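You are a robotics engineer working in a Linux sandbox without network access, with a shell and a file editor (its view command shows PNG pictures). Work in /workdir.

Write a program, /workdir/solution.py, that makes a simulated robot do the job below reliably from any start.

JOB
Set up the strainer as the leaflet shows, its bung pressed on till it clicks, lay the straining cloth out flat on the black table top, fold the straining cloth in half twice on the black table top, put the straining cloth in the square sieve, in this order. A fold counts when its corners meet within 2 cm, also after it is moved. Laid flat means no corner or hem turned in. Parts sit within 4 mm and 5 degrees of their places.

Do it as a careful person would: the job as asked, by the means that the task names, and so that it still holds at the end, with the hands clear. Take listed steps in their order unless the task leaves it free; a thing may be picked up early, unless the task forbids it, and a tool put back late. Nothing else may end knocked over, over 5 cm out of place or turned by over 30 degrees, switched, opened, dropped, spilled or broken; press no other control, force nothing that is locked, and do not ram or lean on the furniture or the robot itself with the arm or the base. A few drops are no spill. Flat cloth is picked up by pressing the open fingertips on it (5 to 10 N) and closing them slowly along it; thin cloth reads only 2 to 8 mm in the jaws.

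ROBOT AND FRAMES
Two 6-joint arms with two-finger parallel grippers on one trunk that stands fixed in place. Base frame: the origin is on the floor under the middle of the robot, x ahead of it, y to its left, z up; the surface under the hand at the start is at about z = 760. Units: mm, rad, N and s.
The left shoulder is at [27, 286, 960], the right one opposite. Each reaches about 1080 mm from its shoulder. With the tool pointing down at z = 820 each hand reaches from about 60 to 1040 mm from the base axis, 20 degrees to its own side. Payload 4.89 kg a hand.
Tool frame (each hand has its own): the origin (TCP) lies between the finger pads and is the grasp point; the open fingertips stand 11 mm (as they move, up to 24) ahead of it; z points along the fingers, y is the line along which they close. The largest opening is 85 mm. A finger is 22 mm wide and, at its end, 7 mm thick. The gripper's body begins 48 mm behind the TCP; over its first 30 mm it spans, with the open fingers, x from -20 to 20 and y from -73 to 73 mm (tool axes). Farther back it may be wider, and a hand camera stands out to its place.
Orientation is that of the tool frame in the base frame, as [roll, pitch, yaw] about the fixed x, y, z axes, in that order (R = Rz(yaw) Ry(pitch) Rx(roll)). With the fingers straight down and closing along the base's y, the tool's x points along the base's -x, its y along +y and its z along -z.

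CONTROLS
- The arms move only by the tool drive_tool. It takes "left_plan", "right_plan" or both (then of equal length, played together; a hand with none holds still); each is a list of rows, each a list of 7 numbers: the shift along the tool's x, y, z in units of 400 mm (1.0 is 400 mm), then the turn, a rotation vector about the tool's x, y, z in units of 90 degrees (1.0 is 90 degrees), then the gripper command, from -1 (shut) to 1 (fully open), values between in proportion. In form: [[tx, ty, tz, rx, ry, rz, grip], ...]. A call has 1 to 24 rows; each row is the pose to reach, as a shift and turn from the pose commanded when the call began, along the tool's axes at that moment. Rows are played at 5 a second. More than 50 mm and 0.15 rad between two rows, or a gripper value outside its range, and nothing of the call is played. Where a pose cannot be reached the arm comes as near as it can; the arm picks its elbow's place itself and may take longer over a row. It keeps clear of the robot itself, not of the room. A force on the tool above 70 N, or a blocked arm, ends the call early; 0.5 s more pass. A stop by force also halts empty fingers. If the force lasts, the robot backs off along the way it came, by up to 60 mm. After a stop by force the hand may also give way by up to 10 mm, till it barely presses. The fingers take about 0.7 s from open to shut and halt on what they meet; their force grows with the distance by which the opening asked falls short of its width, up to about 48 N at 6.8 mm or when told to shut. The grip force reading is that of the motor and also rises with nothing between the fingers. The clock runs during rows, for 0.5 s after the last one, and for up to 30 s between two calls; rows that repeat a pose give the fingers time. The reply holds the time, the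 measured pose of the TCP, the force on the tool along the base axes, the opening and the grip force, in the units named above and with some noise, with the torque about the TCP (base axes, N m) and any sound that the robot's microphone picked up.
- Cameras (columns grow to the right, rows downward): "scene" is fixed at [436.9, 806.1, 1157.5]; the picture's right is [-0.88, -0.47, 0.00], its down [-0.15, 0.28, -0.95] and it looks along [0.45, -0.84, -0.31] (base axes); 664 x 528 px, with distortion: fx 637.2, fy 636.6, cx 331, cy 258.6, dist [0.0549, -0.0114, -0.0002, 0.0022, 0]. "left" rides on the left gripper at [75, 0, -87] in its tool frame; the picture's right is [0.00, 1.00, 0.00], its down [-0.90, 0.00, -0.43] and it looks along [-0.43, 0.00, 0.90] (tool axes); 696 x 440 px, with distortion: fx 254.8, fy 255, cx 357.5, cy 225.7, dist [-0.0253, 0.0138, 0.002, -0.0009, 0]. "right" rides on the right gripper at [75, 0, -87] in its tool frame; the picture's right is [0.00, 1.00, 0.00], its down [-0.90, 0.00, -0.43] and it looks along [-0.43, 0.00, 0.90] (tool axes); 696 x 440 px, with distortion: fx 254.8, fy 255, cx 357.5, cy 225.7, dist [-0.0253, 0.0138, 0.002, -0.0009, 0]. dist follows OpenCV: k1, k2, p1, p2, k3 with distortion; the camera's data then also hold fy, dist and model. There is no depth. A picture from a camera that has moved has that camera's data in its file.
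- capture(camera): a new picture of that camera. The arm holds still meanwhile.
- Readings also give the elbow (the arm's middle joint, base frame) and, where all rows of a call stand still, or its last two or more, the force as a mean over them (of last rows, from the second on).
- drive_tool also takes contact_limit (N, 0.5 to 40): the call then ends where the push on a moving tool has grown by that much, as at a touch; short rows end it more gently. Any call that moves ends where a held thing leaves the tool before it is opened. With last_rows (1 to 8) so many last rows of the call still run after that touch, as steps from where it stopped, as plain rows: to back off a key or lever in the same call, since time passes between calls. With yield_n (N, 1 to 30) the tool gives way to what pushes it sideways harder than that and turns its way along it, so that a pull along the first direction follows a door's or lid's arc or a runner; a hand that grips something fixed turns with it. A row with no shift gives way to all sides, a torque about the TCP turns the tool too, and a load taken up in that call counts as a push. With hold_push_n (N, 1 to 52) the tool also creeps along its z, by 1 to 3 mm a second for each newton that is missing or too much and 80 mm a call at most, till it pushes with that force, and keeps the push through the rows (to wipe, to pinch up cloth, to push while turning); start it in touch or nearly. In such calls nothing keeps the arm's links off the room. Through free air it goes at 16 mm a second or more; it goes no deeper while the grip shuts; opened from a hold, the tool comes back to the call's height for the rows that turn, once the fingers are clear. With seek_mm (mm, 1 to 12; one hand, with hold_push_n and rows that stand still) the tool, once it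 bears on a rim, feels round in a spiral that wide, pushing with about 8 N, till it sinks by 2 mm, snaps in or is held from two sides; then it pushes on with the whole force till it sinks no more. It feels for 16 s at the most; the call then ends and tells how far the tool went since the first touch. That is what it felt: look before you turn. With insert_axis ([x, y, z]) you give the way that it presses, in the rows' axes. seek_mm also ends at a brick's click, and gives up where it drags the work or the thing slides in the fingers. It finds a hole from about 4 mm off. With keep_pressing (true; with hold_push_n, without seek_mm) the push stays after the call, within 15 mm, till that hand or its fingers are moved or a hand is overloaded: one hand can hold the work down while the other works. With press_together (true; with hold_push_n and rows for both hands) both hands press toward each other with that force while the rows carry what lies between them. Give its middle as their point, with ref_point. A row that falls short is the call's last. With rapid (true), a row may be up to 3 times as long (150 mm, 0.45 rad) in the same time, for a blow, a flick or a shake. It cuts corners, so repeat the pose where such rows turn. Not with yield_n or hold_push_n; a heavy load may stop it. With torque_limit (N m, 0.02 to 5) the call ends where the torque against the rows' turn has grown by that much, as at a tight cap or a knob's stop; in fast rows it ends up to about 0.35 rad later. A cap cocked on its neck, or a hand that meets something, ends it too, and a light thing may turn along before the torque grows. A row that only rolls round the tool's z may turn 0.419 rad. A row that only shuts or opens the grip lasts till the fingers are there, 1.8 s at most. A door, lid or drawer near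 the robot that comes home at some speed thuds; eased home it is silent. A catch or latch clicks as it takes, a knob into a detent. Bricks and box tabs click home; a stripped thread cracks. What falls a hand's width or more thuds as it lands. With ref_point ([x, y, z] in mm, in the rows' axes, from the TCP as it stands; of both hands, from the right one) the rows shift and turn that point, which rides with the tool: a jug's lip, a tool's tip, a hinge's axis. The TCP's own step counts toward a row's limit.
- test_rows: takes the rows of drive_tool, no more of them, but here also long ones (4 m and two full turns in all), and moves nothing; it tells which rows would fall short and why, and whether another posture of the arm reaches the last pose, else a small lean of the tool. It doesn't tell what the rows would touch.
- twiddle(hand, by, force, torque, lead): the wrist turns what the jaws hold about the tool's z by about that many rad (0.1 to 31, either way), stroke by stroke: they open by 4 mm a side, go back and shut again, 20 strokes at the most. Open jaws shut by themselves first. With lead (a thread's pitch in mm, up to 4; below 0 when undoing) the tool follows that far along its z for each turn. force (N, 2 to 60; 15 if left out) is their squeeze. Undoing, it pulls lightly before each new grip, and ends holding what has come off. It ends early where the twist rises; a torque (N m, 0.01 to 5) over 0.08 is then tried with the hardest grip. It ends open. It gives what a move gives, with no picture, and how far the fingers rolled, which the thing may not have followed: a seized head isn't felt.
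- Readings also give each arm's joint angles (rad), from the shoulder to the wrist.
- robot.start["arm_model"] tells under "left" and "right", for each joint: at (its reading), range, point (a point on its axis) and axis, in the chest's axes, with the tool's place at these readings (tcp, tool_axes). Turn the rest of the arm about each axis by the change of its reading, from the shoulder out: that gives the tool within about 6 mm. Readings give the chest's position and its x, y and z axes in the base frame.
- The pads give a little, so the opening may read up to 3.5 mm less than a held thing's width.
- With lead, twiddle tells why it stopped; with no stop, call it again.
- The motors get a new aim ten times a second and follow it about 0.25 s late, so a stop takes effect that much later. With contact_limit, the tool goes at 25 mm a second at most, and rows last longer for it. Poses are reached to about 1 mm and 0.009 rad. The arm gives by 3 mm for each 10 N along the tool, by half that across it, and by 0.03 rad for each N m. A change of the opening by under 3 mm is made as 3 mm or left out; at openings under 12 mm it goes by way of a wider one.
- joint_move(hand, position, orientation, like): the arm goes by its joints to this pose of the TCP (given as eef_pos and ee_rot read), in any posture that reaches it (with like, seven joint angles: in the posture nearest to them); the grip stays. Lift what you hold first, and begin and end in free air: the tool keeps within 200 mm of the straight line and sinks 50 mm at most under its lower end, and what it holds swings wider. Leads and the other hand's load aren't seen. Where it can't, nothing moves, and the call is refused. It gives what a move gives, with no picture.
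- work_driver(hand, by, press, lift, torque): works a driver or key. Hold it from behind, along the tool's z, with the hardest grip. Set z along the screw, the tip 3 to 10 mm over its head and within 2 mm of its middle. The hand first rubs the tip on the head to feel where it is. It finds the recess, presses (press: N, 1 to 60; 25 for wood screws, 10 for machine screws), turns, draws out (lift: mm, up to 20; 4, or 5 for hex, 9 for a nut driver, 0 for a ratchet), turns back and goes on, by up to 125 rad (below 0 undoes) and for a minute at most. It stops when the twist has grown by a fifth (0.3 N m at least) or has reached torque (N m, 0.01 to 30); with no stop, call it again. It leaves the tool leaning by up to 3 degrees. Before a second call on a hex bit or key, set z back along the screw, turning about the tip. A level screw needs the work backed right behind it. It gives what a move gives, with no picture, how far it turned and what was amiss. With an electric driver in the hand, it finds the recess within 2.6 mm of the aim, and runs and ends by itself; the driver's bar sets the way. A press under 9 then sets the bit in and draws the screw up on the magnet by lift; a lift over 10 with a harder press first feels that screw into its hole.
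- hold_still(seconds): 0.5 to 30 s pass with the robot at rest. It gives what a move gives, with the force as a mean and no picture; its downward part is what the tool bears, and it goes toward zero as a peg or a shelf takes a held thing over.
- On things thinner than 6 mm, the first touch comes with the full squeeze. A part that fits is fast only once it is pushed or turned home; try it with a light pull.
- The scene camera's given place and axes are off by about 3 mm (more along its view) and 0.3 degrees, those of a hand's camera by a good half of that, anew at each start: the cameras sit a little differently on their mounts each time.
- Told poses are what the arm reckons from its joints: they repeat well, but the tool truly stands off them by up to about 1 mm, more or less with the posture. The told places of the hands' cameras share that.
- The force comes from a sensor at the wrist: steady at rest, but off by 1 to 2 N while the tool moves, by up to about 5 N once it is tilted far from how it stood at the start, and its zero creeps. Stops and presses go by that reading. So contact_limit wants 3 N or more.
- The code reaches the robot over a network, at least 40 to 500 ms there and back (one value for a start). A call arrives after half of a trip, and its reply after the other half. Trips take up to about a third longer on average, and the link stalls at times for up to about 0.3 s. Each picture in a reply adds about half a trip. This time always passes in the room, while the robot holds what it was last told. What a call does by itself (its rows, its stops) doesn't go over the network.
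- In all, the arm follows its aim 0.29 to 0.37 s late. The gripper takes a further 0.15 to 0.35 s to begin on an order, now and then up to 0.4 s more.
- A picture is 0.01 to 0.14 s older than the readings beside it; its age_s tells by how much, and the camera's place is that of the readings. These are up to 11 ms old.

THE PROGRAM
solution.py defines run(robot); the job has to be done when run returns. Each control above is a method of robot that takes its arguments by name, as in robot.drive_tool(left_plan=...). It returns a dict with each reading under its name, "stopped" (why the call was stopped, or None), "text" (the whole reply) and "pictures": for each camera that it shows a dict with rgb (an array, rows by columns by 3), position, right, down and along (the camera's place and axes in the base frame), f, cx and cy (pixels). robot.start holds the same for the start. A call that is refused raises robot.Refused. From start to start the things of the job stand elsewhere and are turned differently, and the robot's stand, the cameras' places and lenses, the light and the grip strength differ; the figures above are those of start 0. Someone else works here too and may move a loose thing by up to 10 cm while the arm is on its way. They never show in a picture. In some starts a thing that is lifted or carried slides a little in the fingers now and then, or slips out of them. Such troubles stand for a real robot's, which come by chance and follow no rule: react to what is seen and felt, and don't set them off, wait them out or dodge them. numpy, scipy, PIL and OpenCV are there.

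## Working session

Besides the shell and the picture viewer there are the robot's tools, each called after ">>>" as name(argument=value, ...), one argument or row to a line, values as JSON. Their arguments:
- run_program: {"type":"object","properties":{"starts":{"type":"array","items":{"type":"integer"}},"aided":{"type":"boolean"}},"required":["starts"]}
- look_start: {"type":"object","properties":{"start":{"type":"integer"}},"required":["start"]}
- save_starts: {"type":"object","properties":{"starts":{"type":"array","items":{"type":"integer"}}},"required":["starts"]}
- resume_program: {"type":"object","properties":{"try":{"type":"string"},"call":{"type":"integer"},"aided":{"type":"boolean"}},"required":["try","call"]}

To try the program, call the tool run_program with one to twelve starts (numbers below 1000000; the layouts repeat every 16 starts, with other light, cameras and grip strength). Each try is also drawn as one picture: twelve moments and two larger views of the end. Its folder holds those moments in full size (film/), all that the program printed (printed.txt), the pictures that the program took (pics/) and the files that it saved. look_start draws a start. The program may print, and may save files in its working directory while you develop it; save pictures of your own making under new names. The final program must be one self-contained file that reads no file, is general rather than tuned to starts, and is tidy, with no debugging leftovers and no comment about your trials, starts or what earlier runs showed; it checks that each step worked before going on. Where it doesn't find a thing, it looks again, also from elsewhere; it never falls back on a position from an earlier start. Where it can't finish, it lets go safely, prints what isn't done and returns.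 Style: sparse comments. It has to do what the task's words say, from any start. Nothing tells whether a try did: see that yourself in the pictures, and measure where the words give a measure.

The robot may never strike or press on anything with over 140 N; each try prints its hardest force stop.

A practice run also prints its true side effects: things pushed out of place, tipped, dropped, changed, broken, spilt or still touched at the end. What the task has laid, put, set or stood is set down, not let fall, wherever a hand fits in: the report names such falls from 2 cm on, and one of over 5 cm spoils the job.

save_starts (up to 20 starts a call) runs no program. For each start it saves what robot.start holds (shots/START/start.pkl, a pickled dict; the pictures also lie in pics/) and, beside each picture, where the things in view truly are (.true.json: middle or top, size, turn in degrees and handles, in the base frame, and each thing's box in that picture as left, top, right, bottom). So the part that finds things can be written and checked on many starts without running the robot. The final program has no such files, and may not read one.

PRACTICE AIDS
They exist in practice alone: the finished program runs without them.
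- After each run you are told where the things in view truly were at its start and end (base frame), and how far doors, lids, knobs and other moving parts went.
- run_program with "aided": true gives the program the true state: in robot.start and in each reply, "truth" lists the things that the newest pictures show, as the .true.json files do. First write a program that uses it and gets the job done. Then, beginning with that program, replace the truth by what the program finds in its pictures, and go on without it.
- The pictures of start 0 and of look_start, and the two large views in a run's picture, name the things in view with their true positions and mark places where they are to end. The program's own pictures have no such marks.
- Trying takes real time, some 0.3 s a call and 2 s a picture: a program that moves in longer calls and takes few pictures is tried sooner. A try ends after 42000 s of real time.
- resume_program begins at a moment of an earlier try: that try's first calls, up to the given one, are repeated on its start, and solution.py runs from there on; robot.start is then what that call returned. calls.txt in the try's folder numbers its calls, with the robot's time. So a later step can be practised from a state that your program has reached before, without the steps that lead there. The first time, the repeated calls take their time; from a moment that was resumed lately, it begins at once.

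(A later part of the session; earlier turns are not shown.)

```bash
cd /workdir; cat dev/a_head.py dev/e_arms.py dev/g_outline.py
```

```text
"""Sets up the strainer, then spreads the straining cloth, folds it twice and puts it in the sieve."""
import itertools
from contextlib import suppress
from dataclasses import dataclass

import cv2
import numpy as np
from scipy import ndimage
from scipy.optimize import least_squares
from scipy.spatial.transform import Rotation

TABLE, TABLE_DEPTH = 760.0, 800.0
HANDS = ("left", "right")
OTHER = {"left": "right", "right": "left"}
UP = np.array([0.0, 0.0, 1.0])
ARM_GAP, BODY_CLEAR = 30.0, 272.0
CAMERA_AT = np.array([75.0, 0.0, -87.0])
CAMERA_AXES = np.array([[0.0, 1.0, 0.0], [-0.9026, 0.0, -0.4305], [-0.4305, 0.0, 0.9026]])

PAN_SIDE, PAN_HEIGHT = 221.0, 60.0
NOTCHES, NOTCH_WIDTH, NOTCH_FLOOR = (-70.0, 0.0, 70.0), 13.4, 38.0
NIPPLE_TOP = 19.0
BAR_LENGTH, BAR_WIDTH, BAR_HEIGHT, HEAD_LENGTH, HEAD_WIDTH = 241.0, 11.0, 10.5, 8.0, 20.0
SIEVE_SIDE, SIEVE_HEIGHT, SIEVE_WALL, SIEVE_BITE = 208.0, 36.0, 4.0, 20.0
CLOTH_SIDE, CLOTH_HEAP, TWO_LAYERS, CLOTH_ROUNDS = 312.0, 75.0, 2.3, 60
BUNG_SIZE, BUNG_SEAT = 24.0, 18.5
BOARD_HEIGHT, RAIL_HEIGHT = 8.0, 16.0
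BAR_ON_RAILS = TABLE + RAIL_HEIGHT + BAR_HEIGHT / 2


class GiveUp(Exception):
    """The job can't go on."""


class Mishap(Exception):
    """A step went wrong; it may be tried again after a new look."""


class PanMoved(Mishap):
    pass


class Slipped(Mishap):
    pass


# ---------------------------------------------------------------- geometry

def wrap(a, period=2 * np.pi):
    return (a + period / 2) % period - period / 2


def unit(v):
    return np.asarray(v, float) / max(np.linalg.norm(v), 1e-9)


def norm(v):
    return float(np.linalg.norm(v))


def bearing(v):
    return float(np.arctan2(v[1], v[0]))


def toward(a):
    return np.array([np.cos(a), np.sin(a), 0.0])


def at(xy, z):
    return np.array([xy[0], xy[1], z], float)


def turn(rotvec):
    return Rotation.from_rotvec(rotvec).as_matrix()


def down(heading=0.0, lean=0.0, roll=0.0):
    """Fingers down with the camera behind them as seen along the heading.

    lean points the fingers along the heading, roll points them to its left."""
    return turn(UP * heading) @ turn([roll, 0, 0]) @ turn([0, -lean, 0]) @ np.diag([-1.0, 1.0, -1.0])


def heading_of(R):
    return bearing(R[:, 1]) - np.pi / 2


def tip_length(opening):
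    return float(np.interp(opening, [0, 20, 40, 60, 85], [24.2, 24.2, 22.7, 19.0, 11.0]))


def square(centre, yaw, side, other=None):
    half = np.array([[1, 1], [-1, 1], [-1, -1], [1, -1]]) * [side / 2, (other or side) / 2]
    return np.asarray(centre, float)[:2] + half @ turn(UP * yaw)[:2, :2].T


def box_corners(x, y, z):
    return np.array([[a, b, c] for a in x for b in y for c in z], float)


# ---------------------------------------------------------------- the arms

def gripper_points(opening):
    """Points on the skin of the gripper and its camera, in the tool's frame."""
    w, tip = opening / 2, tip_length(opening)
    layers = [(tip, 11, w, w + 7), (tip - 22, 12, w, w + 14), (tip - 44, 16, w, w + 26), (tip - 62, 20, 0, max(w + 31, 52))]
    points = [[x, s * y, z] for z, half, inner, outer in layers for s in (-1, 1)
              for x in (-half, 0, half) for y in np.linspace(inner, outer, 3)]
    ring = np.array([toward(a) for a in np.arange(12) * np.pi / 6])
    camera = box_corners((50, 75, 98), (-24, 0, 24), (-72, -115))
    return np.vstack([points, ring * 44 - UP * 75, ring * 46 - UP * 140, ring * 62 - UP * 200, camera])


class Arms:
    def __init__(self, robot, table):
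        self.robot, self.table = robot, table
        self.now = robot.start
        self.asked = {h: 85.0 if self.width(h) > 83 else self.width(h) for h in HANDS}
        self.mount = {h: np.zeros(6) for h in HANDS}
        self.load = {h: np.zeros((0, 3)) for h in HANDS}
        self.sounds = ""
        chest = np.array(robot.start["chest position"], float)
        self.base = {h: chest + robot.start["arm_model"][h]["point"][0] for h in HANDS}

    def pos(self, hand):
        return np.array(self.now[hand + "_eef_pos"], float)

    def rot(self, hand):
        return Rotation.from_euler("xyz", self.now[hand + "_ee_rot"]).as_matrix()

    def width(self, hand):
        return self.now[hand + "_gripper_width"]

    def holds(self, hand):
        squeezes = self.asked[hand] == 0 or self.now[hand + "_grasp_force"] > 8
        return squeezes and self.width(hand) > self.asked[hand] + 0.4

    def tip(self, hand):
        return self.pos(hand) + self.rot(hand)[:, 2] * tip_length(self.width(hand))

    def force(self, hand):
        return np.array(self.now[hand + "_ft_force"], float)

    def torque(self, hand):
        return np.array(self.now[hand + "_wrist_torque"], float)

    def look(self, camera):
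        pic = self.robot.capture(camera=camera)["pictures"][camera]
        return View(pic, self.width(camera), self.mount[camera]) if camera in HANDS else View(pic)

    def rest(self, seconds=0.5):
        self.now = self.robot.hold_still(seconds=seconds)

    def azimuth(self, hand, p, R):
        """The direction of the arm's plane."""
        wrist = p - 242 * R[:, 2] - self.base[hand]
        aside = np.arcsin(min(133 / max(norm(wrist[:2]), 1), 1))
        return bearing(wrist) + (aside if hand == "left" else -aside)

    def slack(self, hand, p, R):
        """How many mm, roughly, the pose lies within the arm's reach; below 0 if outside."""
        wrist = p - 242 * R[:, 2] - self.base[hand]
        azimuth = self.azimuth(hand, p, R)
        out, across = toward(azimuth), toward(azimuth + np.pi / 2)
        elbow_side = wrist - 100 * unit(np.cross(R[:, 2], across))
        span = np.hypot(elbow_side @ out, elbow_side[2])
        twist = abs(wrap(heading_of(R) - azimuth))
        return min(803 - span, span - 200, norm(wrist[:2]) - BODY_CLEAR, 400 * (2.9 - twist))

    def balls(self, hand, p, R):
        """The hand, wrist and forearm as balls: x, y, z and radius."""
        azimuth = self.azimuth(hand, p, R)
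        out, across = toward(azimuth), toward(azimuth + np.pi / 2)
        wrist = p - 242 * R[:, 2]
        link = wrist - 104 * unit(np.cross(R[:, 2], across))
        cuff = link + across * (135 if hand == "left" else -135)
        reach = cuff - self.base[hand]
        rise = np.arctan2(reach[2], reach @ out) + np.arccos(min((norm(reach) ** 2 + 26961) / (850 * norm(reach)), 1))
        elbow = self.base[hand] + 425 * (out * np.cos(rise) + UP * np.sin(rise))
        camera = p + R @ CAMERA_AT
        parts = [(p + R @ [0, 22, 0], p + R @ [0, -22, 0], 14), (p + R @ [0, 48, -55], p + R @ [0, -48, -55], 26),
                 (camera, camera, 24), (p - 95 * R[:, 2], wrist - 20 * R[:, 2], 43),
                 (wrist, link, 45), (link, cuff, 45), (cuff, elbow, 46)]
        return np.vstack([np.linspace(np.r_[a, r], np.r_[b, r], int(norm(b - a) / 25) + 2) for a, b, r in parts])

    def gap(self, poses):
        """The least distance between the arms; a hand without a pose stays where it is."""
        a, b = (self.balls(h, *poses.get(h, (self.pos(h), self.rot(h)))[:2]) for h in HANDS)
        return float((np.linalg.norm(a[:, None, :3] - b[:, :3], axis=2) - a[:, None, 3] - b[:, 3]).min())

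    def least_gap(self, paths):
        return min(self.gap(dict(zip(paths, poses))) for poses in zip(*paths.values()))

    def clearance(self, p, R, points, heights):
        world = p + points @ R.T
        return float((world[:, 2] - self.table.grid.value(heights, world, TABLE)).min())

    def plans(self, paths):
        plans = {}
        for hand, path in paths.items():
            p0, R0, rotvec, rows = self.pos(hand), self.rot(hand), np.zeros(3), []
            for p, R, opening in path:
                short = Rotation.from_matrix(R0.T @ R).as_rotvec()
                rotvec = min((short, short - 2 * np.pi * unit(short)), key=lambda v, last=rotvec: norm(v - last))
                rows.append(np.r_[R0.T @ (p - p0) / 400, rotvec / (np.pi / 2), np.clip(opening / 42.5 - 1, -1, 1)].tolist())
            plans[hand + "_plan"] = rows
        return plans

    def reaches(self, ways):
        """Whether the hands can go through these waypoints together."""
        paths = self.rows(ways, 40.0, 0.16)
        if self.least_gap(paths) < min(ARM_GAP - 6, self.gap({}) - 1):
            return False
        count = max(len(path) for path in paths.values())
        picks = np.unique(np.linspace(0, count - 1, 24).round().astype(int))
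        try:
            reply = self.robot.test_rows(**self.plans({h: [path[k] for k in picks] for h, path in paths.items()}))
        except self.robot.Refused:
            return False
        return "fall short" not in reply["text"]

    def play(self, paths, **options):
        """Runs lists of (position, rotation, opening). True if a touch ended them."""
        count = max(len(path) for path in paths.values())
        for first in range(0, count, 24):
            part = {hand: [path[min(k, len(path) - 1)] for k in range(first, min(first + 24, count))]
                    for hand, path in paths.items()}
            plans = self.plans(part)
            self.asked.update({hand: rows[-1][2] for hand, rows in part.items()})
            try:
                self.now = self.robot.drive_tool(**plans, **options)
            except self.robot.Refused as refusal:
                self.rest()
                raise Mishap(f"a move was refused: {refusal}")
            self.sounds += " ".join(line for line in self.now["text"].splitlines() if line.startswith("heard"))
            why = self.now["stopped"]
            if why and ("as much as was asked" in why or "seek_mm" in options):
                return True
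            if why:
                raise (Slipped if "left the tool" in why else Mishap)(why)
            for hand, path in paths.items():
                goal = path[min(first + 24, len(path)) - 1][0]
                if any(key.startswith(hand + " hand out of reach") for key in self.now) and norm(self.pos(hand) - goal) > 10:
                    raise Mishap(f"the {hand} hand can't get there")
        return False

    def rows(self, ways, step, angle=0.13):
        """Even rows through each hand's waypoints (position, rotation, opening); None keeps a value."""
        paths = {hand: [] for hand in ways}
        last = {hand: (self.pos(hand), self.rot(hand), self.asked[hand]) for hand in ways}
        for stage in zip(*ways.values()):
            legs, count = {}, 1
            for hand, way in zip(ways, stage):
                p0, R0, _ = last[hand]
                way = (*way, None, None)[:3]
                p, R, opening = (old if new is None else new for old, new in zip(last[hand], way))
                p = np.asarray(p, float)
                a0, a1 = self.azimuth(hand, p0, R0), self.azimuth(hand, p, R)
                swing = wrap(heading_of(R) - a1) - wrap(heading_of(R0) - a0) + wrap(a1 - a0)
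                tilt = Rotation.from_matrix(R0.T @ turn(-UP * swing) @ R).as_rotvec()
                legs[hand], last[hand] = (p0, R0, p, swing, tilt, opening), (p, R, opening)
                count = max(count, norm(p - p0) / step, np.hypot(swing, norm(tilt)) / angle)
            count = int(np.ceil(count))
            for hand, (p0, R0, p, swing, tilt, opening) in legs.items():
                paths[hand] += [(p0 + (p - p0) * f, turn(UP * swing * f) @ R0 @ turn(tilt * f), opening)
                                for f in np.arange(1, count + 1) / count]
        return paths

    def move_all(self, ways, step=44.0, **options):
        return self.play(self.rows(ways, step), **options)

    def move(self, hand, p=None, R=None, opening=None, step=44.0, **options):
        return self.move_all({hand: [(p, R, opening)]}, step, **options)

    def settle(self, hand, p, R):
        for _ in range(3):
            if norm(self.pos(hand) - p) < 0.45 and Rotation.from_matrix(R.T @ self.rot(hand)).magnitude() < 0.0025:
                return
            self.move(hand, p, R)

    def jaws(self, hand, opening):
        self.play({hand: [(self.pos(hand), self.rot(hand), opening)] * 3})

    def route(self, hand, p, R, opening=None, margin=18.0):
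        """Waypoints up, across at the least height that clears everything, and down."""
        p0, R0 = self.pos(hand), self.rot(hand)
        opening = self.asked[hand] if opening is None else opening
        points = np.vstack([gripper_points(max(opening, self.width(hand))), self.load[hand]])
        heights = self.table.heights(margin=12)
        level = self.rows({hand: [(at(p, p0[2]), R)]}, 20.0)[hand]
        z = p0[2] + margin - min(self.clearance(q, Q, points, heights) for q, Q, _ in level + [(p0, R0, 0)])
        if z <= min(p0[2], p[2]):
            return [(p0, R0), (p, R, opening), (p,)]
        return [(at(p0, max(z, p0[2])), R0), (at(p, max(z, p[2])), R, opening), (p,)]

    def travel(self, hand, p, R, opening=None, step=44.0):
        self.give_way(OTHER[hand], p)
        self.move_all({hand: self.route(hand, p, R, opening)}, step)
        if norm(self.pos(hand) - p) > 4:
            self.move(hand, p, R, step=step)
        if norm(self.pos(hand) - p) > 8:
            raise Mishap(f"the {hand} hand doesn't get to its place")

    def home(self, hand):
        return at(self.base[hand] + [380, 40 if hand == "left" else -40, 0], TABLE + 270), down()

    def park(self, hand):
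        if norm(self.pos(hand) - self.home(hand)[0]) > 20:
            self.move_all({hand: self.route(hand, *self.home(hand), margin=40)})

    def give_way(self, hand, p):
        """Parks an idle hand that is near where the other one is going."""
        side = 1 if hand == "left" else -1
        inner = min(side * self.pos(hand)[1], side * self.base[hand][1])
        if not self.holds(hand) and inner - max(side * p[1], side * self.pos(OTHER[hand])[1]) < 330:
            self.park(hand)

    def eye_pose(self, hand, target, heading, height, ahead, lean=0.0):
        """A pose with the camera so far over and behind the target, or as near to that as is safe."""
        heights, points = self.table.heights(margin=12), gripper_points(85)
        inward = unit(at(self.base[hand] - target, 0))
        for back in np.arange(0, 260, 15.0):
            R = down(heading, lean)
            p = target + UP * height - toward(heading) * ahead + inward * back - R @ CAMERA_AT
            if self.slack(hand, p, R) > 0 and self.clearance(p, R, points, heights) > 25:
                return p, R
        return None

    def inspect(self, hand, target, heading, height, ahead, opening=85.0):
        for change in (0, 0.5, -0.5, 1.0, -1.0, np.pi):
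            pose = self.eye_pose(hand, np.asarray(target, float)[:3], heading + change, height, ahead)
            if pose is not None:
                self.travel(hand, *pose, opening)
                return self.look(hand)
        raise Mishap(f"the {hand} hand can't look there")



# ---------------------------------------------------------------- the cloth in pictures

def fit_line(points):
    """A point on the line through points, and its direction from the first to the last."""
    middle = points.mean(0)
    d = np.linalg.svd(points - middle, full_matrices=False)[2][0]
    return middle, d * np.sign(d @ (points[-1] - points[0]))


def cross(a, b):
    return a[..., 0] * b[..., 1] - a[..., 1] * b[..., 0]


def crossing(a, b):
    return a[0] + a[1] * cross(b[0] - a[0], b[1]) / (cross(a[1], b[1]) or 1e-9)


class Corner:
    """A point of the outline where it turns sharply, and how much it looks like one of the cloth's own corners."""

    def __init__(self, outline, index):
        self.index = index
        runs = [outline.stretch(index, index + s * 160) for s in (1, -1)]
        lines = [fit_line(run[3:20]) for run in runs]
        self.tip, self.blunt = outline.points[index], norm(crossing(*lines) - outline.points[index])
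        if self.blunt < 12:
            self.tip = (self.tip + crossing(*lines)) / 2
        self.angle = np.degrees(np.arccos(np.clip(lines[0][1] @ lines[1][1], -1, 1)))
        self.hems = [at(d, 0) for _, d in lines]
        self.inward = unit(sum(self.hems))
        self.straight = []
        for run, (middle, d) in zip(runs, lines):
            off = np.abs(cross(run - middle, d)) - 0.08 * np.linalg.norm(run - self.tip, axis=1)
            self.straight.append(outline.SPACING * (3 + np.argmax(np.r_[off[3:] > 1.5, True])))
        inside = self.tip + np.array([a * lines[0][1] + b * lines[1][1]
                                      for a in range(6, 50, 3) for b in range(6, 56 - a, 3)])
        inside = np.c_[inside, np.full(len(inside), TABLE + 2)]
        levels = [np.log(v.sample(v.grey, inside) + 10) for v in outline.views if v.sees(inside).all()]
        self.rough = np.mean([level.std() for level in levels]) if levels else 0.1
        self.quality = np.exp(-0.5 * ((self.angle - 90) / 16) ** 2 - max(self.blunt - 3, 0) / 8 - self.rough / 0.15)
        self.quality *= np.clip(min(self.straight) / 70, 0.4, 1)


class Outline:
    """The cloth's outline on a level, as evenly spaced points, anticlockwise."""

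    SPACING = 2.0

    def __init__(self, views, grid, blob, unknown):
        self.views = views
        contour = max(cv2.findContours(blob.astype(np.uint8), cv2.RETR_EXTERNAL, cv2.CHAIN_APPROX_NONE)[0], key=len)
        points = ndimage.gaussian_filter1d(grid.place(contour[:, 0, ::-1]), 1.0, axis=0, mode="wrap")
        self.area = cross(points, np.roll(points, -1, 0)).sum() / 2
        points, self.area = points[::int(np.sign(self.area))], abs(self.area)
        way = np.r_[0, np.cumsum(np.linalg.norm(np.diff(points, axis=0), axis=1))]
        self.points = np.stack([np.interp(np.arange(0, way[-1], self.SPACING), way, c) for c in points.T], 1)
        self.cut = grid.value(morph(unknown, cv2.MORPH_DILATE, 3), self.points, True)
        self.middle = (self.points.min(0) + self.points.max(0)) / 2

    @classmethod
    def find(cls, views, zones, masks, near, z=TABLE + 2):
        grid = Grid(near[:2] - 450, near[:2] + 450, 1.25)
        plane = grid.plane(z)
        seen = np.array([v.sample((zone & (v.clear > 0)).astype(np.uint8) * 255, plane) > 250 for v, zone in zip(views, zones)])
        hit = np.array([v.sample(mask.astype(np.uint8) * 255, plane) > 127 for v, mask in zip(views, masks)])
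        found = blobs(morph((hit | ~seen).all(0) & seen.any(0), cv2.MORPH_OPEN, 1), 4000 / grid.step ** 2)
        return cls(views, grid, found[0], ~seen.any(0)) if found else None

    def stretch(self, first, last):
        return self.points[np.arange(first, last, 1 if last > first else -1) % len(self.points)]

    def corners(self):
        ahead, behind = (np.roll(self.points, s * 12, 0) - self.points for s in (-1, 1))
        inner = np.arctan2(cross(ahead, behind), (ahead * behind).sum(1)) % (2 * np.pi)
        sharpest = (inner == ndimage.minimum_filter1d(inner, 21, mode="wrap")) & (inner < np.radians(145))
        return [Corner(self, i) for i in np.flatnonzero(sharpest & ~ndimage.maximum_filter1d(self.cut, 15, mode="wrap"))]

    def hem(self, corner, sense):
        """The outline from a corner on, for as long as it runs without a kink."""
        run = self.stretch(corner.index, corner.index + sense * 165)
        heading = np.unwrap(np.arctan2(*(run[8:] - run[:-8]).T[::-1]))
        kink = np.abs(heading[8:] - heading[:-8]) > 0.5
        kink |= np.abs(heading[8:] - heading[4]) > 0.8
        kink[:6] = False
        return run[:10 + np.argmax(np.r_[kink, True])]

    def to_bulge(self, corner, rng):
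        """The outline from a corner to a place that stands well out to one side of it."""
        offsets = self.points - corner.tip
        score = np.abs(cross(offsets, unit(offsets.mean(0)))) + 25 * np.sign(cross(offsets, offsets.mean(0))) * rng.normal()
        score -= np.maximum(np.abs(np.linalg.norm(offsets, axis=1) - rng.uniform(170, 250)) - 30, 0)
        count = int(wrap(np.argmax(score) - corner.index, len(self.points)))
        return self.stretch(corner.index, corner.index + np.sign(count) * max(abs(count) + 13, 40))

    def steps(self, a, b):
        return int(wrap(b.index - a.index, len(self.points)))

    def between(self, a, b):
        """The outline's length between two corners, the shorter way round, and how far it strays from straight."""
        run = self.stretch(a.index, a.index + self.steps(a, b))
        return len(run) * self.SPACING, np.abs(cross(run - a.tip, unit(b.tip - a.tip))).max()

    def quad(self):
        """The four corners of the best quadrilateral, how far the outline misses each, and its worst stray."""
        box = cv2.boxPoints(cv2.minAreaRect(self.points.astype(np.float32)))
        box = box[np.argsort([bearing(c - box.mean(0)) for c in box])]
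        ends = [int(np.argmax(self.points @ (unit(c - box[k - 1]) + unit(c - box[(k + 1) % 4])))) for k, c in enumerate(box)]
        sides = [self.stretch(a, a + max((b - a) % len(self.points), 12)) for a, b in zip(ends, np.roll(ends, -1))]
        lines = [[fit_line(part) for part in (side[4:][:len(side) // 3 + 2], side[:-4][-len(side) // 3 - 2:])] for side in sides]
        corners = np.array([crossing(lines[k - 1][1], lines[k][0]) for k in range(4)])
        blunt = np.array([np.linalg.norm(self.points - c, axis=1).min() for c in corners])
        stray = max(np.abs(cross(side - corners[k], unit(corners[(k + 1) % 4] - corners[k]))).max() for k, side in enumerate(sides))
        return corners, blunt, stray


def side_lengths(corners):
    return np.linalg.norm(np.roll(corners, -1, 0) - corners, axis=1)
```

```bash
cd /workdir; cat dev/t.py dev/z_dev.py dev/x.py dev/m18.py dev/m9.py dev/mk.sh dev/pics dev/y_run.py dev/st.py; ls runs
```

```text
import sys,glob,json,pickle,time
sys.path.insert(0,'/workdir/dev')
for _f in sorted(glob.glob('/workdir/dev/[a-y]_*.py')): exec(compile(open(_f).read(),_f,'exec'))
from mont import mont
_S={}
np.set_printoptions(precision=2,suppress=True,linewidth=200)
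def load(f,mount=None,opening=85):
    d=pickle.load(open(f,'rb'))
    pic,r=d[0],d[1]
    if len(d)>2:
        opening=d[2]
        if mount is None: mount=d[3]
    v=View(pic,None if pic['rgb'].shape[0]==528 else opening,mount);v.reply=r
    return v
def things(r,name): return [t for t in r['truth'] if t['name']==name and 'centre' in t]
def bgr(v): return v.rgb[...,::-1].copy()
def dots(im,px,col=(0,0,255),r=1):
    for p in np.atleast_2d(px):
        if np.isfinite(p).all(): cv2.circle(im,(int(p[0]*16),int(p[1]*16)),r*16,col,-1,cv2.LINE_AA,4)
    return im
class Run:
    def __init__(s,d):
        s.d=d if '/' in d else glob.glob(f'/workdir/runs/{d}')[0]
        s.meta=pickle.load(open(s.d+'/meta.pkl','rb'));s.files=sorted(glob.glob(s.d+'/pics/*.png'),key=lambda f:int(f.split('/')[-1].split('_')[0]))[-len(s.meta):]
    def __len__(s): return len(s.meta)
    def __getitem__(s,n):
        n=n-1 if n>0 else n
        m=s.meta[n];pic=dict(m['pic']);pic['rgb']=cv2.imread(s.files[n])[...,::-1]
        v=View(pic,m['opening'],m['mount']);v.meta=m;v.truth=m['truth'];return v
    def show(s,ns,out='/workdir/tmp/a.png',cols=3,scale=.7):
        ims=[]
        for n in ns:
            im=cv2.imread(s.files[n-1 if n>0 else n]);cv2.putText(im,f'p{n}',(5,22),0,.8,(0,255,255),2);ims.append(im)
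        mont(ims,out,cols,scale)
def topview(v,c,half=230,step=1.6,z=762):
    g=Grid((c[0]-half,c[1]-half),(c[0]+half,c[1]+half),step)
    im=np.ascontiguousarray(v.sample(v.rgb,g.plane(z))[::-1,::-1,::-1])
    to=lambda xy:(np.array(g.shape)-1-g.cell(xy))[...,::-1]
    return im,to
def sheet(pattern,tags,out='/workdir/tmp/a.png',cols=6,half=230,step=1.8,centre=None):
    ims=[]
    runs=sorted(glob.glob('/workdir/runs/'+pattern),key=lambda d:(d.split('/')[-1][:3],int(d.split('start')[-1])))
    for tag in tags:
        for d in runs:
            r=Run(d)
            for n,m in enumerate(r.meta):
                if m.get('tag')==tag:
                    v=r[n+1];t=[t for t in (v.truth or []) if t['name']=='straining cloth']
                    if m['cam']=='scene':
                        c=v.project(np.array(t[0]['centre'])).astype(int);s=int(half/step)
                        im=cv2.getRectSubPix(bgr(v),(2*s,2*s),(float(c[0]),float(c[1])))
                    else:
                        im,to=topview(v,t[0]['centre'] if t else centre,half,step)
                        for i,k in enumerate(t[0]['own_corners'] if t else []):
                            p=to(v.on_plane(v.project(np.array(k)),762));dots(im,p,(0,0,255),2);cv2.putText(im,str(i),(int(p[0])+3,int(p[1])-3),0,.45,(255,0,0),1)
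                    cv2.putText(im,f"{d.split('start')[-1]} {tag} p{n+1}",(3,14),0,.45,(0,255,255),1);ims.append(im)
    mont(ims,out,cols,1)
def table_of(r):
    views=[r[n] for n in range(1,5)]
    b=Bench.__new__(Bench);b.table=Table();t=b.table
    pan=search_pan(views);t.find_top(views);t.find_board(views);t.find_leaflet(views);b.set_pan(pan);t.trim_top()
    return t
def cloth_truth(v):
    t=[t for t in (v.truth or []) if t['name']=='straining cloth']
    return t[0] if t else None
def story(d,out='/workdir/tmp/a.png',cols=6,step=2.2,first=1,half=250,ret=False):
    r=Run(d);ims=[];last=None
    for n,m in enumerate(r.meta):
        if n+1<first or not m.get('tag'): continue
        v=r[n+1];t=cloth_truth(v)
        if t is None: continue
        im,to=topview(v,t['centre'],half,step)
        for i,k in enumerate(t['own_corners']):
            p=to(v.on_plane(v.project(np.array(k)),762));dots(im,p,(0,0,255),2);cv2.putText(im,str(i),(int(p[0])+3,int(p[1])-3),0,.45,(255,0,0),1)
        cv2.putText(im,f"{d.split('start')[-1]} {m['tag']} p{n+1} {t['lies_open']}",(3,14),0,.45,(0,255,255),1);ims.append(im)
    if ret: return ims
    mont(ims,out,cols,1)
def stories(run,starts,cols=9,step=2.6,half=220,out='/workdir/tmp/a.png'):
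    ims=[]
    for s in starts:
        r=Run(f'{run}_start{s}');a=[];last=None
        for n,m in enumerate(r.meta):
            if m.get('tag') not in ('see','sieve'): continue
            v=r[n+1];t=cloth_truth(v)
            if t is None: continue
            K=np.array(t['own_corners'])
            if last is not None and np.abs(K-last).max()<4: continue
            last=K
            im,to=topview(v,t['centre'],half,step)
            for i,k in enumerate(K):
                p=to(v.on_plane(v.project(k),762));dots(im,p,(0,0,255),2);cv2.putText(im,str(i),(int(p[0])+3,int(p[1])-3),0,.4,(255,0,0),1)
            cv2.putText(im,f"{s} p{n+2} {t['lies_open']}",(3,12),0,.4,(0,255,255),1);a.append(im)
        if a: ims+=a+[np.zeros_like(a[0])]*((-len(a))%cols)
    mont(ims,out,cols,1)
import os
def fake_job(d):
    """A Job with the table of a run, and a robot that only records."""
    r=Run(d);st=pickle.load(open(r.d+'/state.pkl','rb')) if os.path.exists(r.d+'/state.pkl') else None
    class Rb:
        class Refused(Exception): pass
        start=dict(r.meta[-1]['now'],arm_model={"left": {"point": [[60, 420, 0]]}, "right": {"point": [[60, -420, 0]]}})
        def test_rows(s,**k): return {'text':''}
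    job=Job(Rb())
    if st:
        job.table.__dict__.update(st['table']|{'grid':job.table.grid});job.pan,job.sieve=st['pan'],st['sieve'];job.table.edge=job.table.grid.xy[job.table.top][:,0].min()-4
    return r,job
def flats(runs,lo=0.9,hi=2):
    for d in runs:
        r,job=fake_job(d)
        if job.sieve is None: continue
        for n,m in enumerate(r.meta):
            if m.get('tag')=='see' and m['cam']=='left' and n+1<len(r):
                t=cloth_truth(r[n+1])
                if t and lo<t['lies_open']<hi:
                    job.cloth=at(t['centre'],TABLE);o=job.outline_in([r[n+1],r[n+2]])
                    if o: yield d,n+1,r,job,o,t
def crops(d,ns=None,size=240,out='/workdir/tmp/a.png',cols=4,px=340):
    r=Run(d);ims=[]
    for n in ns or range(1,len(r)+1):
        v=r[n];t=cloth_truth(v)
        if t is None: continue
        c=v.project(np.array(t['centre']))
        im=cv2.resize(cv2.getRectSubPix(bgr(v),(size,size),(float(c[0]),float(c[1]))),(px,px),interpolation=cv2.INTER_CUBIC);cv2.putText(im,f"p{n} {v.meta.get('tag')}",(3,14),0,.5,(0,255,255),1);ims.append(im)
    mont(ims,out,cols,1)
def tipcrops(d,ns,size=130,px=260,cols=5,out='/workdir/tmp/a.png'):
    r=Run(d);ims=[]
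    for n in ns:
        v=r[n];t=cloth_truth(v);K=np.array(t['own_corners']);c=v.project(K.mean(0))
        im=cv2.resize(cv2.getRectSubPix(bgr(v),(size,size),(float(c[0]),float(c[1]))),(px,px),interpolation=cv2.INTER_CUBIC)
        for i,k in enumerate(K):
            p=(v.project(k)-c)*px/size+px/2;dots(im,p,(0,0,255),2);cv2.putText(im,str(i),(int(p[0])+3,int(p[1])-3),0,.4,(255,0,0),1)
        cv2.putText(im,f"p{n} {v.meta.get('tag')}",(3,14),0,.5,(0,255,255),1);ims.append(im)
    mont(ims,out,cols,1)
log=print


import pickle, builtins, traceback, time, os, re
np.set_printoptions(precision=2, suppress=True, linewidth=200, legacy="1.25")
_S = {"t": 0.0, "n": 0, "meta": [], "calls": 0}
_m = re.search(r"start(\d+)", os.getcwd())
START = int(_m.group(1)) if _m else -1

def print(*a, **k):
    with open("log.txt", "a") as f:
        builtins.print(f"[{_S['calls']} {_S['t']:.0f}s p{_S['n']}]", *a, file=f)
    with open("clock.txt", "a") as f:
        builtins.print(_S['calls'], _S['t'], time.time(), str(a[0])[:20], file=f)

log = print

class Spy:
    def __init__(self, robot):
        self._r, self.start, self.Refused = robot, robot.start, robot.Refused
        self.truth = robot.start.get("truth")
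        if "arm_model" not in self.start or "left_eef_pos" not in self.start:
            self.start = dict(self.hold_still(seconds=0.5))
            self.start["arm_model"] = {"left": {"point": [[60, 420, 0]]}, "right": {"point": [[60, -420, 0]]}}
    def __getattr__(self, name):
        f = getattr(self._r, name)
        def call(**k):
            r = f(**k)
            _S["calls"] += 1
            _S["t"] = r.get("time", _S["t"])
            if name == "capture":
                self.truth = r.get("truth"); self.pic = r["pictures"][k["camera"]]
            extra = [l for l in r["text"].split("\n") if not l.startswith(("left_", "right_", "chest", "time", "taken")) and "as much as was" not in l and "joints allow" not in l and "every row" not in l]
            if extra: print("   >>", " | ".join(extra)[:130 if name == "test_rows" else 300])
            return r
        return call

_look = Arms.look
def _look2(self, camera):
    v = _look(self, camera)
    _S["n"] += 1
    pic = {k: x for k, x in self.robot.pic.items() if k != "rgb"}
    _S["meta"].append(dict(pic=pic, cam=camera, opening=self.width(camera) if camera in HANDS else None, mount=self.mount.get(camera),
                           truth=self.robot.truth, call=_S["calls"], tag=_S.pop("tag", None), now={k: x for k, x in self.now.items() if k not in ("pictures", "text", "truth", "arm_model")}))
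    pickle.dump(_S["meta"], open("meta.pkl", "wb"))
    v.truth = self.robot.truth
    for t in v.truth or []:
        if t["name"] == "straining cloth" and _S.get("cloth"):
            K = np.array(t["own_corners"])
            print("   truth", K.astype(int).tolist(), t["top_z"], t["lies_open"], np.linalg.norm(K - np.roll(K, -1, 0), axis=1).astype(int))
    return v
Arms.look = _look2

def peek(job, tag=None):
    _S["tag"] = tag
    v = job.arms.look("scene")
    t = [t for t in v.truth or [] if t["name"] == "straining cloth"]
    return np.array(t[0]["own_corners"]) if t else None

_recover = Bench.recover
def _recover2(self):
    _S["mishaps"] = _S.get("mishaps", 0) + 1
    if _S["mishaps"] > _S.get("cap", 8): raise RuntimeError("dev cap")
    _recover(self)
Bench.recover = _recover2

_do_cloth = Job.do_cloth
def _do_cloth2(job):
    _S["cloth"] = True; _S["mishaps"] = 0; print("ASSEMBLED")
    pickle.dump(dict(table=job.table.__dict__ | {"grid": None}, pan=job.pan, sieve=job.sieve, mount=job.arms.mount), open("state.pkl", "wb"))
    _do_cloth(job); print("FINISHED", peek(job))
Job.do_cloth = _do_cloth2
main = run

def run(robot):
    try:
        main(Spy(robot))
    except BaseException:
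        print(traceback.format_exc())
        builtins.print(traceback.format_exc().splitlines()[-1])


RUN = int(re.search(r"(\d+)_start", os.getcwd()).group(1))
def state(job, tag):
    K = peek(job, str(tag)); a = job.arms
    log("RESULT", tag, [(round(a.width(h), 1), round(a.force(h)[2], 1), round(a.tip(h)[2] - TABLE, 1)) for h in HANDS], K.round().tolist(), np.linalg.norm(K - np.roll(K, -1, 0), axis=1).round())

def hand_pic(job, hand, tag):
    _S["tag"] = tag; job.arms.look(hand)

def path_for(job, way, stages, base):
    out = []
    for along, height, slant in stages:
        R = turn(np.cross(UP, way) * slant) @ base
        out.append((on_tips(job.sieve_floor() + way * along + UP * height, R), R))
    return out

def EXP(job):
    arms = job.arms; arms.asked["left"] = 0.0
    way, path = job.way_into_sieve(np.pi)
    base = path[0][1]
    log("way", way, job.sieve_floor())
    for trial in range(2):
        path = path_for(job, way, [(-135, 205, 0), (-135, 144, 0), (-75, 105, 0), (-40, 45, 0.2), (0, 18, 0.3), (25, 14, 0.3), (42, 12, 0.3), (60, 11, 0.3)], base)
        arms.move_all({"left": [(at(arms.pos("left"), path[0][0][2]),), path[0]]}, 22.0)
        arms.rest(0.5)
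        for k in range(1, len(path)):
            arms.move_all({"left": path[k:k + 1]}, 10.0)
            if trial == 0: state(job, k)
        state(job, "end")
        arms.move("left", on_tips(job.sieve_floor() - way * 20 + UP * 205, base), base, step=14.0)

def close(job, q, hand="left"):
    job.arms.park(OTHER[hand]); _S["tag"] = "close"
    job.arms.inspect(hand, at(q, TABLE), 0.0, 170, 70)

def look(job):
    o = job.see_cloth(); c, b, s = o.quad()
    log("quad", c.round().tolist(), side_lengths(c).round(), b.round(), round(s, 1), round(o.area / CLOTH_SIDE ** 2, 3), o.cut.mean())
    return o, c, b

def main(robot):
    job = resumed(robot)
    job.table.things.pop("cloth", None); job.cloth = np.array([520.0, 60.0, TABLE])
    EXP(job)

CLOTH_ROUNDS = 5
FOLDS = 0
def main(robot):
    job = resumed(robot)
    job.table.things.pop("cloth", None); job.cloth = np.array([520.0, 60.0, TABLE]); _S["cap"] = 1
    job.folds, job.crease = FOLDS, np.array([-1.0, 0, 0])
    job.do_cloth(); print("DONE")
#!/bin/bash
cd /workdir; cat dev/[a-y]_*.py dev/z_dev.py $(for m in "$@"; do echo dev/$m.py; done) > solution.py; python3 -m py_compile solution.py && date
#!/bin/bash
# pics [first] [size] [cols]: log and pictures of the last run (scene cropped round the cloth)
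cd /workdir; d=$(ls runs | tail -1); echo $d; grep -v truth runs/$d/log.txt | cut -c1-220; dev/py <<F
r=Run('$d');ims=[];size=${2:-260};px=380
for n in range(${1:-3},len(r)+1):
    v=r[n];t=cloth_truth(v)
    c=v.project(np.array(t['centre'])) if t else np.array([350.,220]);sz=size if v.meta['cam']=='scene' else 400
    if v.meta['cam']!='scene': c=np.array([np.clip(c[0],200,496),220.])
    im=cv2.resize(cv2.getRectSubPix(bgr(v),(sz,sz),(float(c[0]),float(c[1]))),(px,px),interpolation=cv2.INTER_CUBIC)
    for i,q in enumerate(np.array(t['own_corners']) if t else []):
        p=(v.project(q)-c)*px/sz+px/2;dots(im,p,(0,0,255),2)
    cv2.putText(im,f"p{n} {v.meta.get('tag')}",(3,14),0,.5,(0,255,255),1);ims.append(im)
mont(ims,'/workdir/tmp/a.png',${3:-4},1)
F


def run(robot):
    job = Job(robot)
    steps = [("press the bung on", job.do_bung), ("seat the bars", job.do_bars), ("seat the sieve", job.do_sieve),
             ("spread the cloth, fold it twice and put it in the sieve", job.do_cloth)]
    try:
        while steps:
            steps[0][1]()
            del steps[0]
    except GiveUp as trouble:
        print(f"Stopped: {trouble}. Not done: {'; '.join(name for name, _ in steps)}.")
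        job.recover()
    else:
        print("The job is done.")
import sys,base64,zlib,os
exec(open('/workdir/dev/t.py').read())
d='/workdir/runs/'+sys.argv[1]
if os.path.exists(d+'/state.pkl'): st=pickle.load(open(d+'/state.pkl','rb'))
else:
    r=Run(d);t=table_of(r);b=Bench.__new__(Bench);b.table=t
    tr={x['name']:x for m in r.meta for x in (m['truth'] or []) if 'centre' in x}
    yaw=lambda x:np.radians([v for k,v in x.items() if 'turn' in k or 'yaw' in k][0])
    pan=np.r_[tr['straining pan']['centre'][:2],yaw(tr['straining pan'])];b.set_pan(pan)
    b.note_loose_things([r[n] for n in range(1,5)])
    sv=np.r_[tr['square sieve']['centre'][:2],844.5,pan[2],0,0]
    st=dict(table=t.__dict__|{'grid':None},pan=pan,sieve=sv,mount={m['cam']:m['mount'] for m in r.meta})
st['table']['leaflet']=st['table']['leaflet'].round()
open('/workdir/dev/stdata.py','w').write('''
def resumed(robot):
    import zlib, base64
    st = pickle.loads(zlib.decompress(base64.b64decode(%r)))
    job = Job(robot)
    job.table.__dict__.update(st["table"] | {"grid": job.table.grid})
    job.table.edge = job.table.grid.xy[job.table.top][:, 0].min() - 4
    job.pan, job.sieve, job.arms.mount = st["pan"], st["sieve"], st["mount"]
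    job.table.mark("sieve", square(job.sieve, job.sieve[3], SIEVE_SIDE), job.sieve[2] - TABLE + 2)
    pickle.dump(st, open("state.pkl", "wb"))
    _S["cloth"] = True
    return job
''' % base64.b64encode(zlib.compress(pickle.dumps(st))))
002_start0
003_start1
004_start1
005_start1
006_start1
007_start1
008_start16
008_start18
008_start19
008_start21
008_start23
008_start24
008_start26
008_start31
009_start0
009_start1
010_start0
010_start1
011_start1
011_start17
011_start33
011_start49
011_start65
011_start81
012_start17
013_start17
014_start17
015_start17
016_start17
017_start17
018_start17
019_start17
020_start17
021_start17
022_start17
023_start17
024_start17
025_start17
026_start17
027_start17
028_start17
029_start17
030_start17
031_start0
031_start14
031_start15
031_start2
031_start3
031_start8
032_start0
032_start14
032_start15
032_start2
032_start5
032_start8
033_start10
033_start4
033_start6
033_start7
033_start8
033_start9
034_start17
035_start17
036_start17
037_start1
038_start9
039_start9
040_start9
041_start1
041_start11
041_start12
041_start13
041_start3
041_start5
042_start9
043_start10
043_start12
043_start13
043_start14
043_start3
043_start9
044_start17
044_start19
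044_start21
044_start27
044_start28
044_start30
045_start0
045_start10
045_start12
045_start14
045_start3
045_start9
046_start9
047_start9
048_start9
049_start9
050_start9
051_start9
052_start9
053_start9
054_start9
055_start9
056_start9
057_start9
058_start9
059_start32
059_start34
059_start37
059_start44
059_start46
059_start47
060_start44
061_start44
062_start44
063_start44
064_start44
065_start44
066_start44
067_start44
068_start44
069_start44
070_start44
071_start49
071_start50
071_start53
071_start55
071_start56
071_start63
072_start44
073_start44
074_start44
075_start44
076_start44
077_start44
078_start44
079_start68
079_start70
079_start72
079_start73
079_start75
079_start79
080_start44
081_start44
082_start44
083_start44
084_start44
085_start44
086_start80
086_start81
086_start82
086_start83
086_start85
086_start95
```

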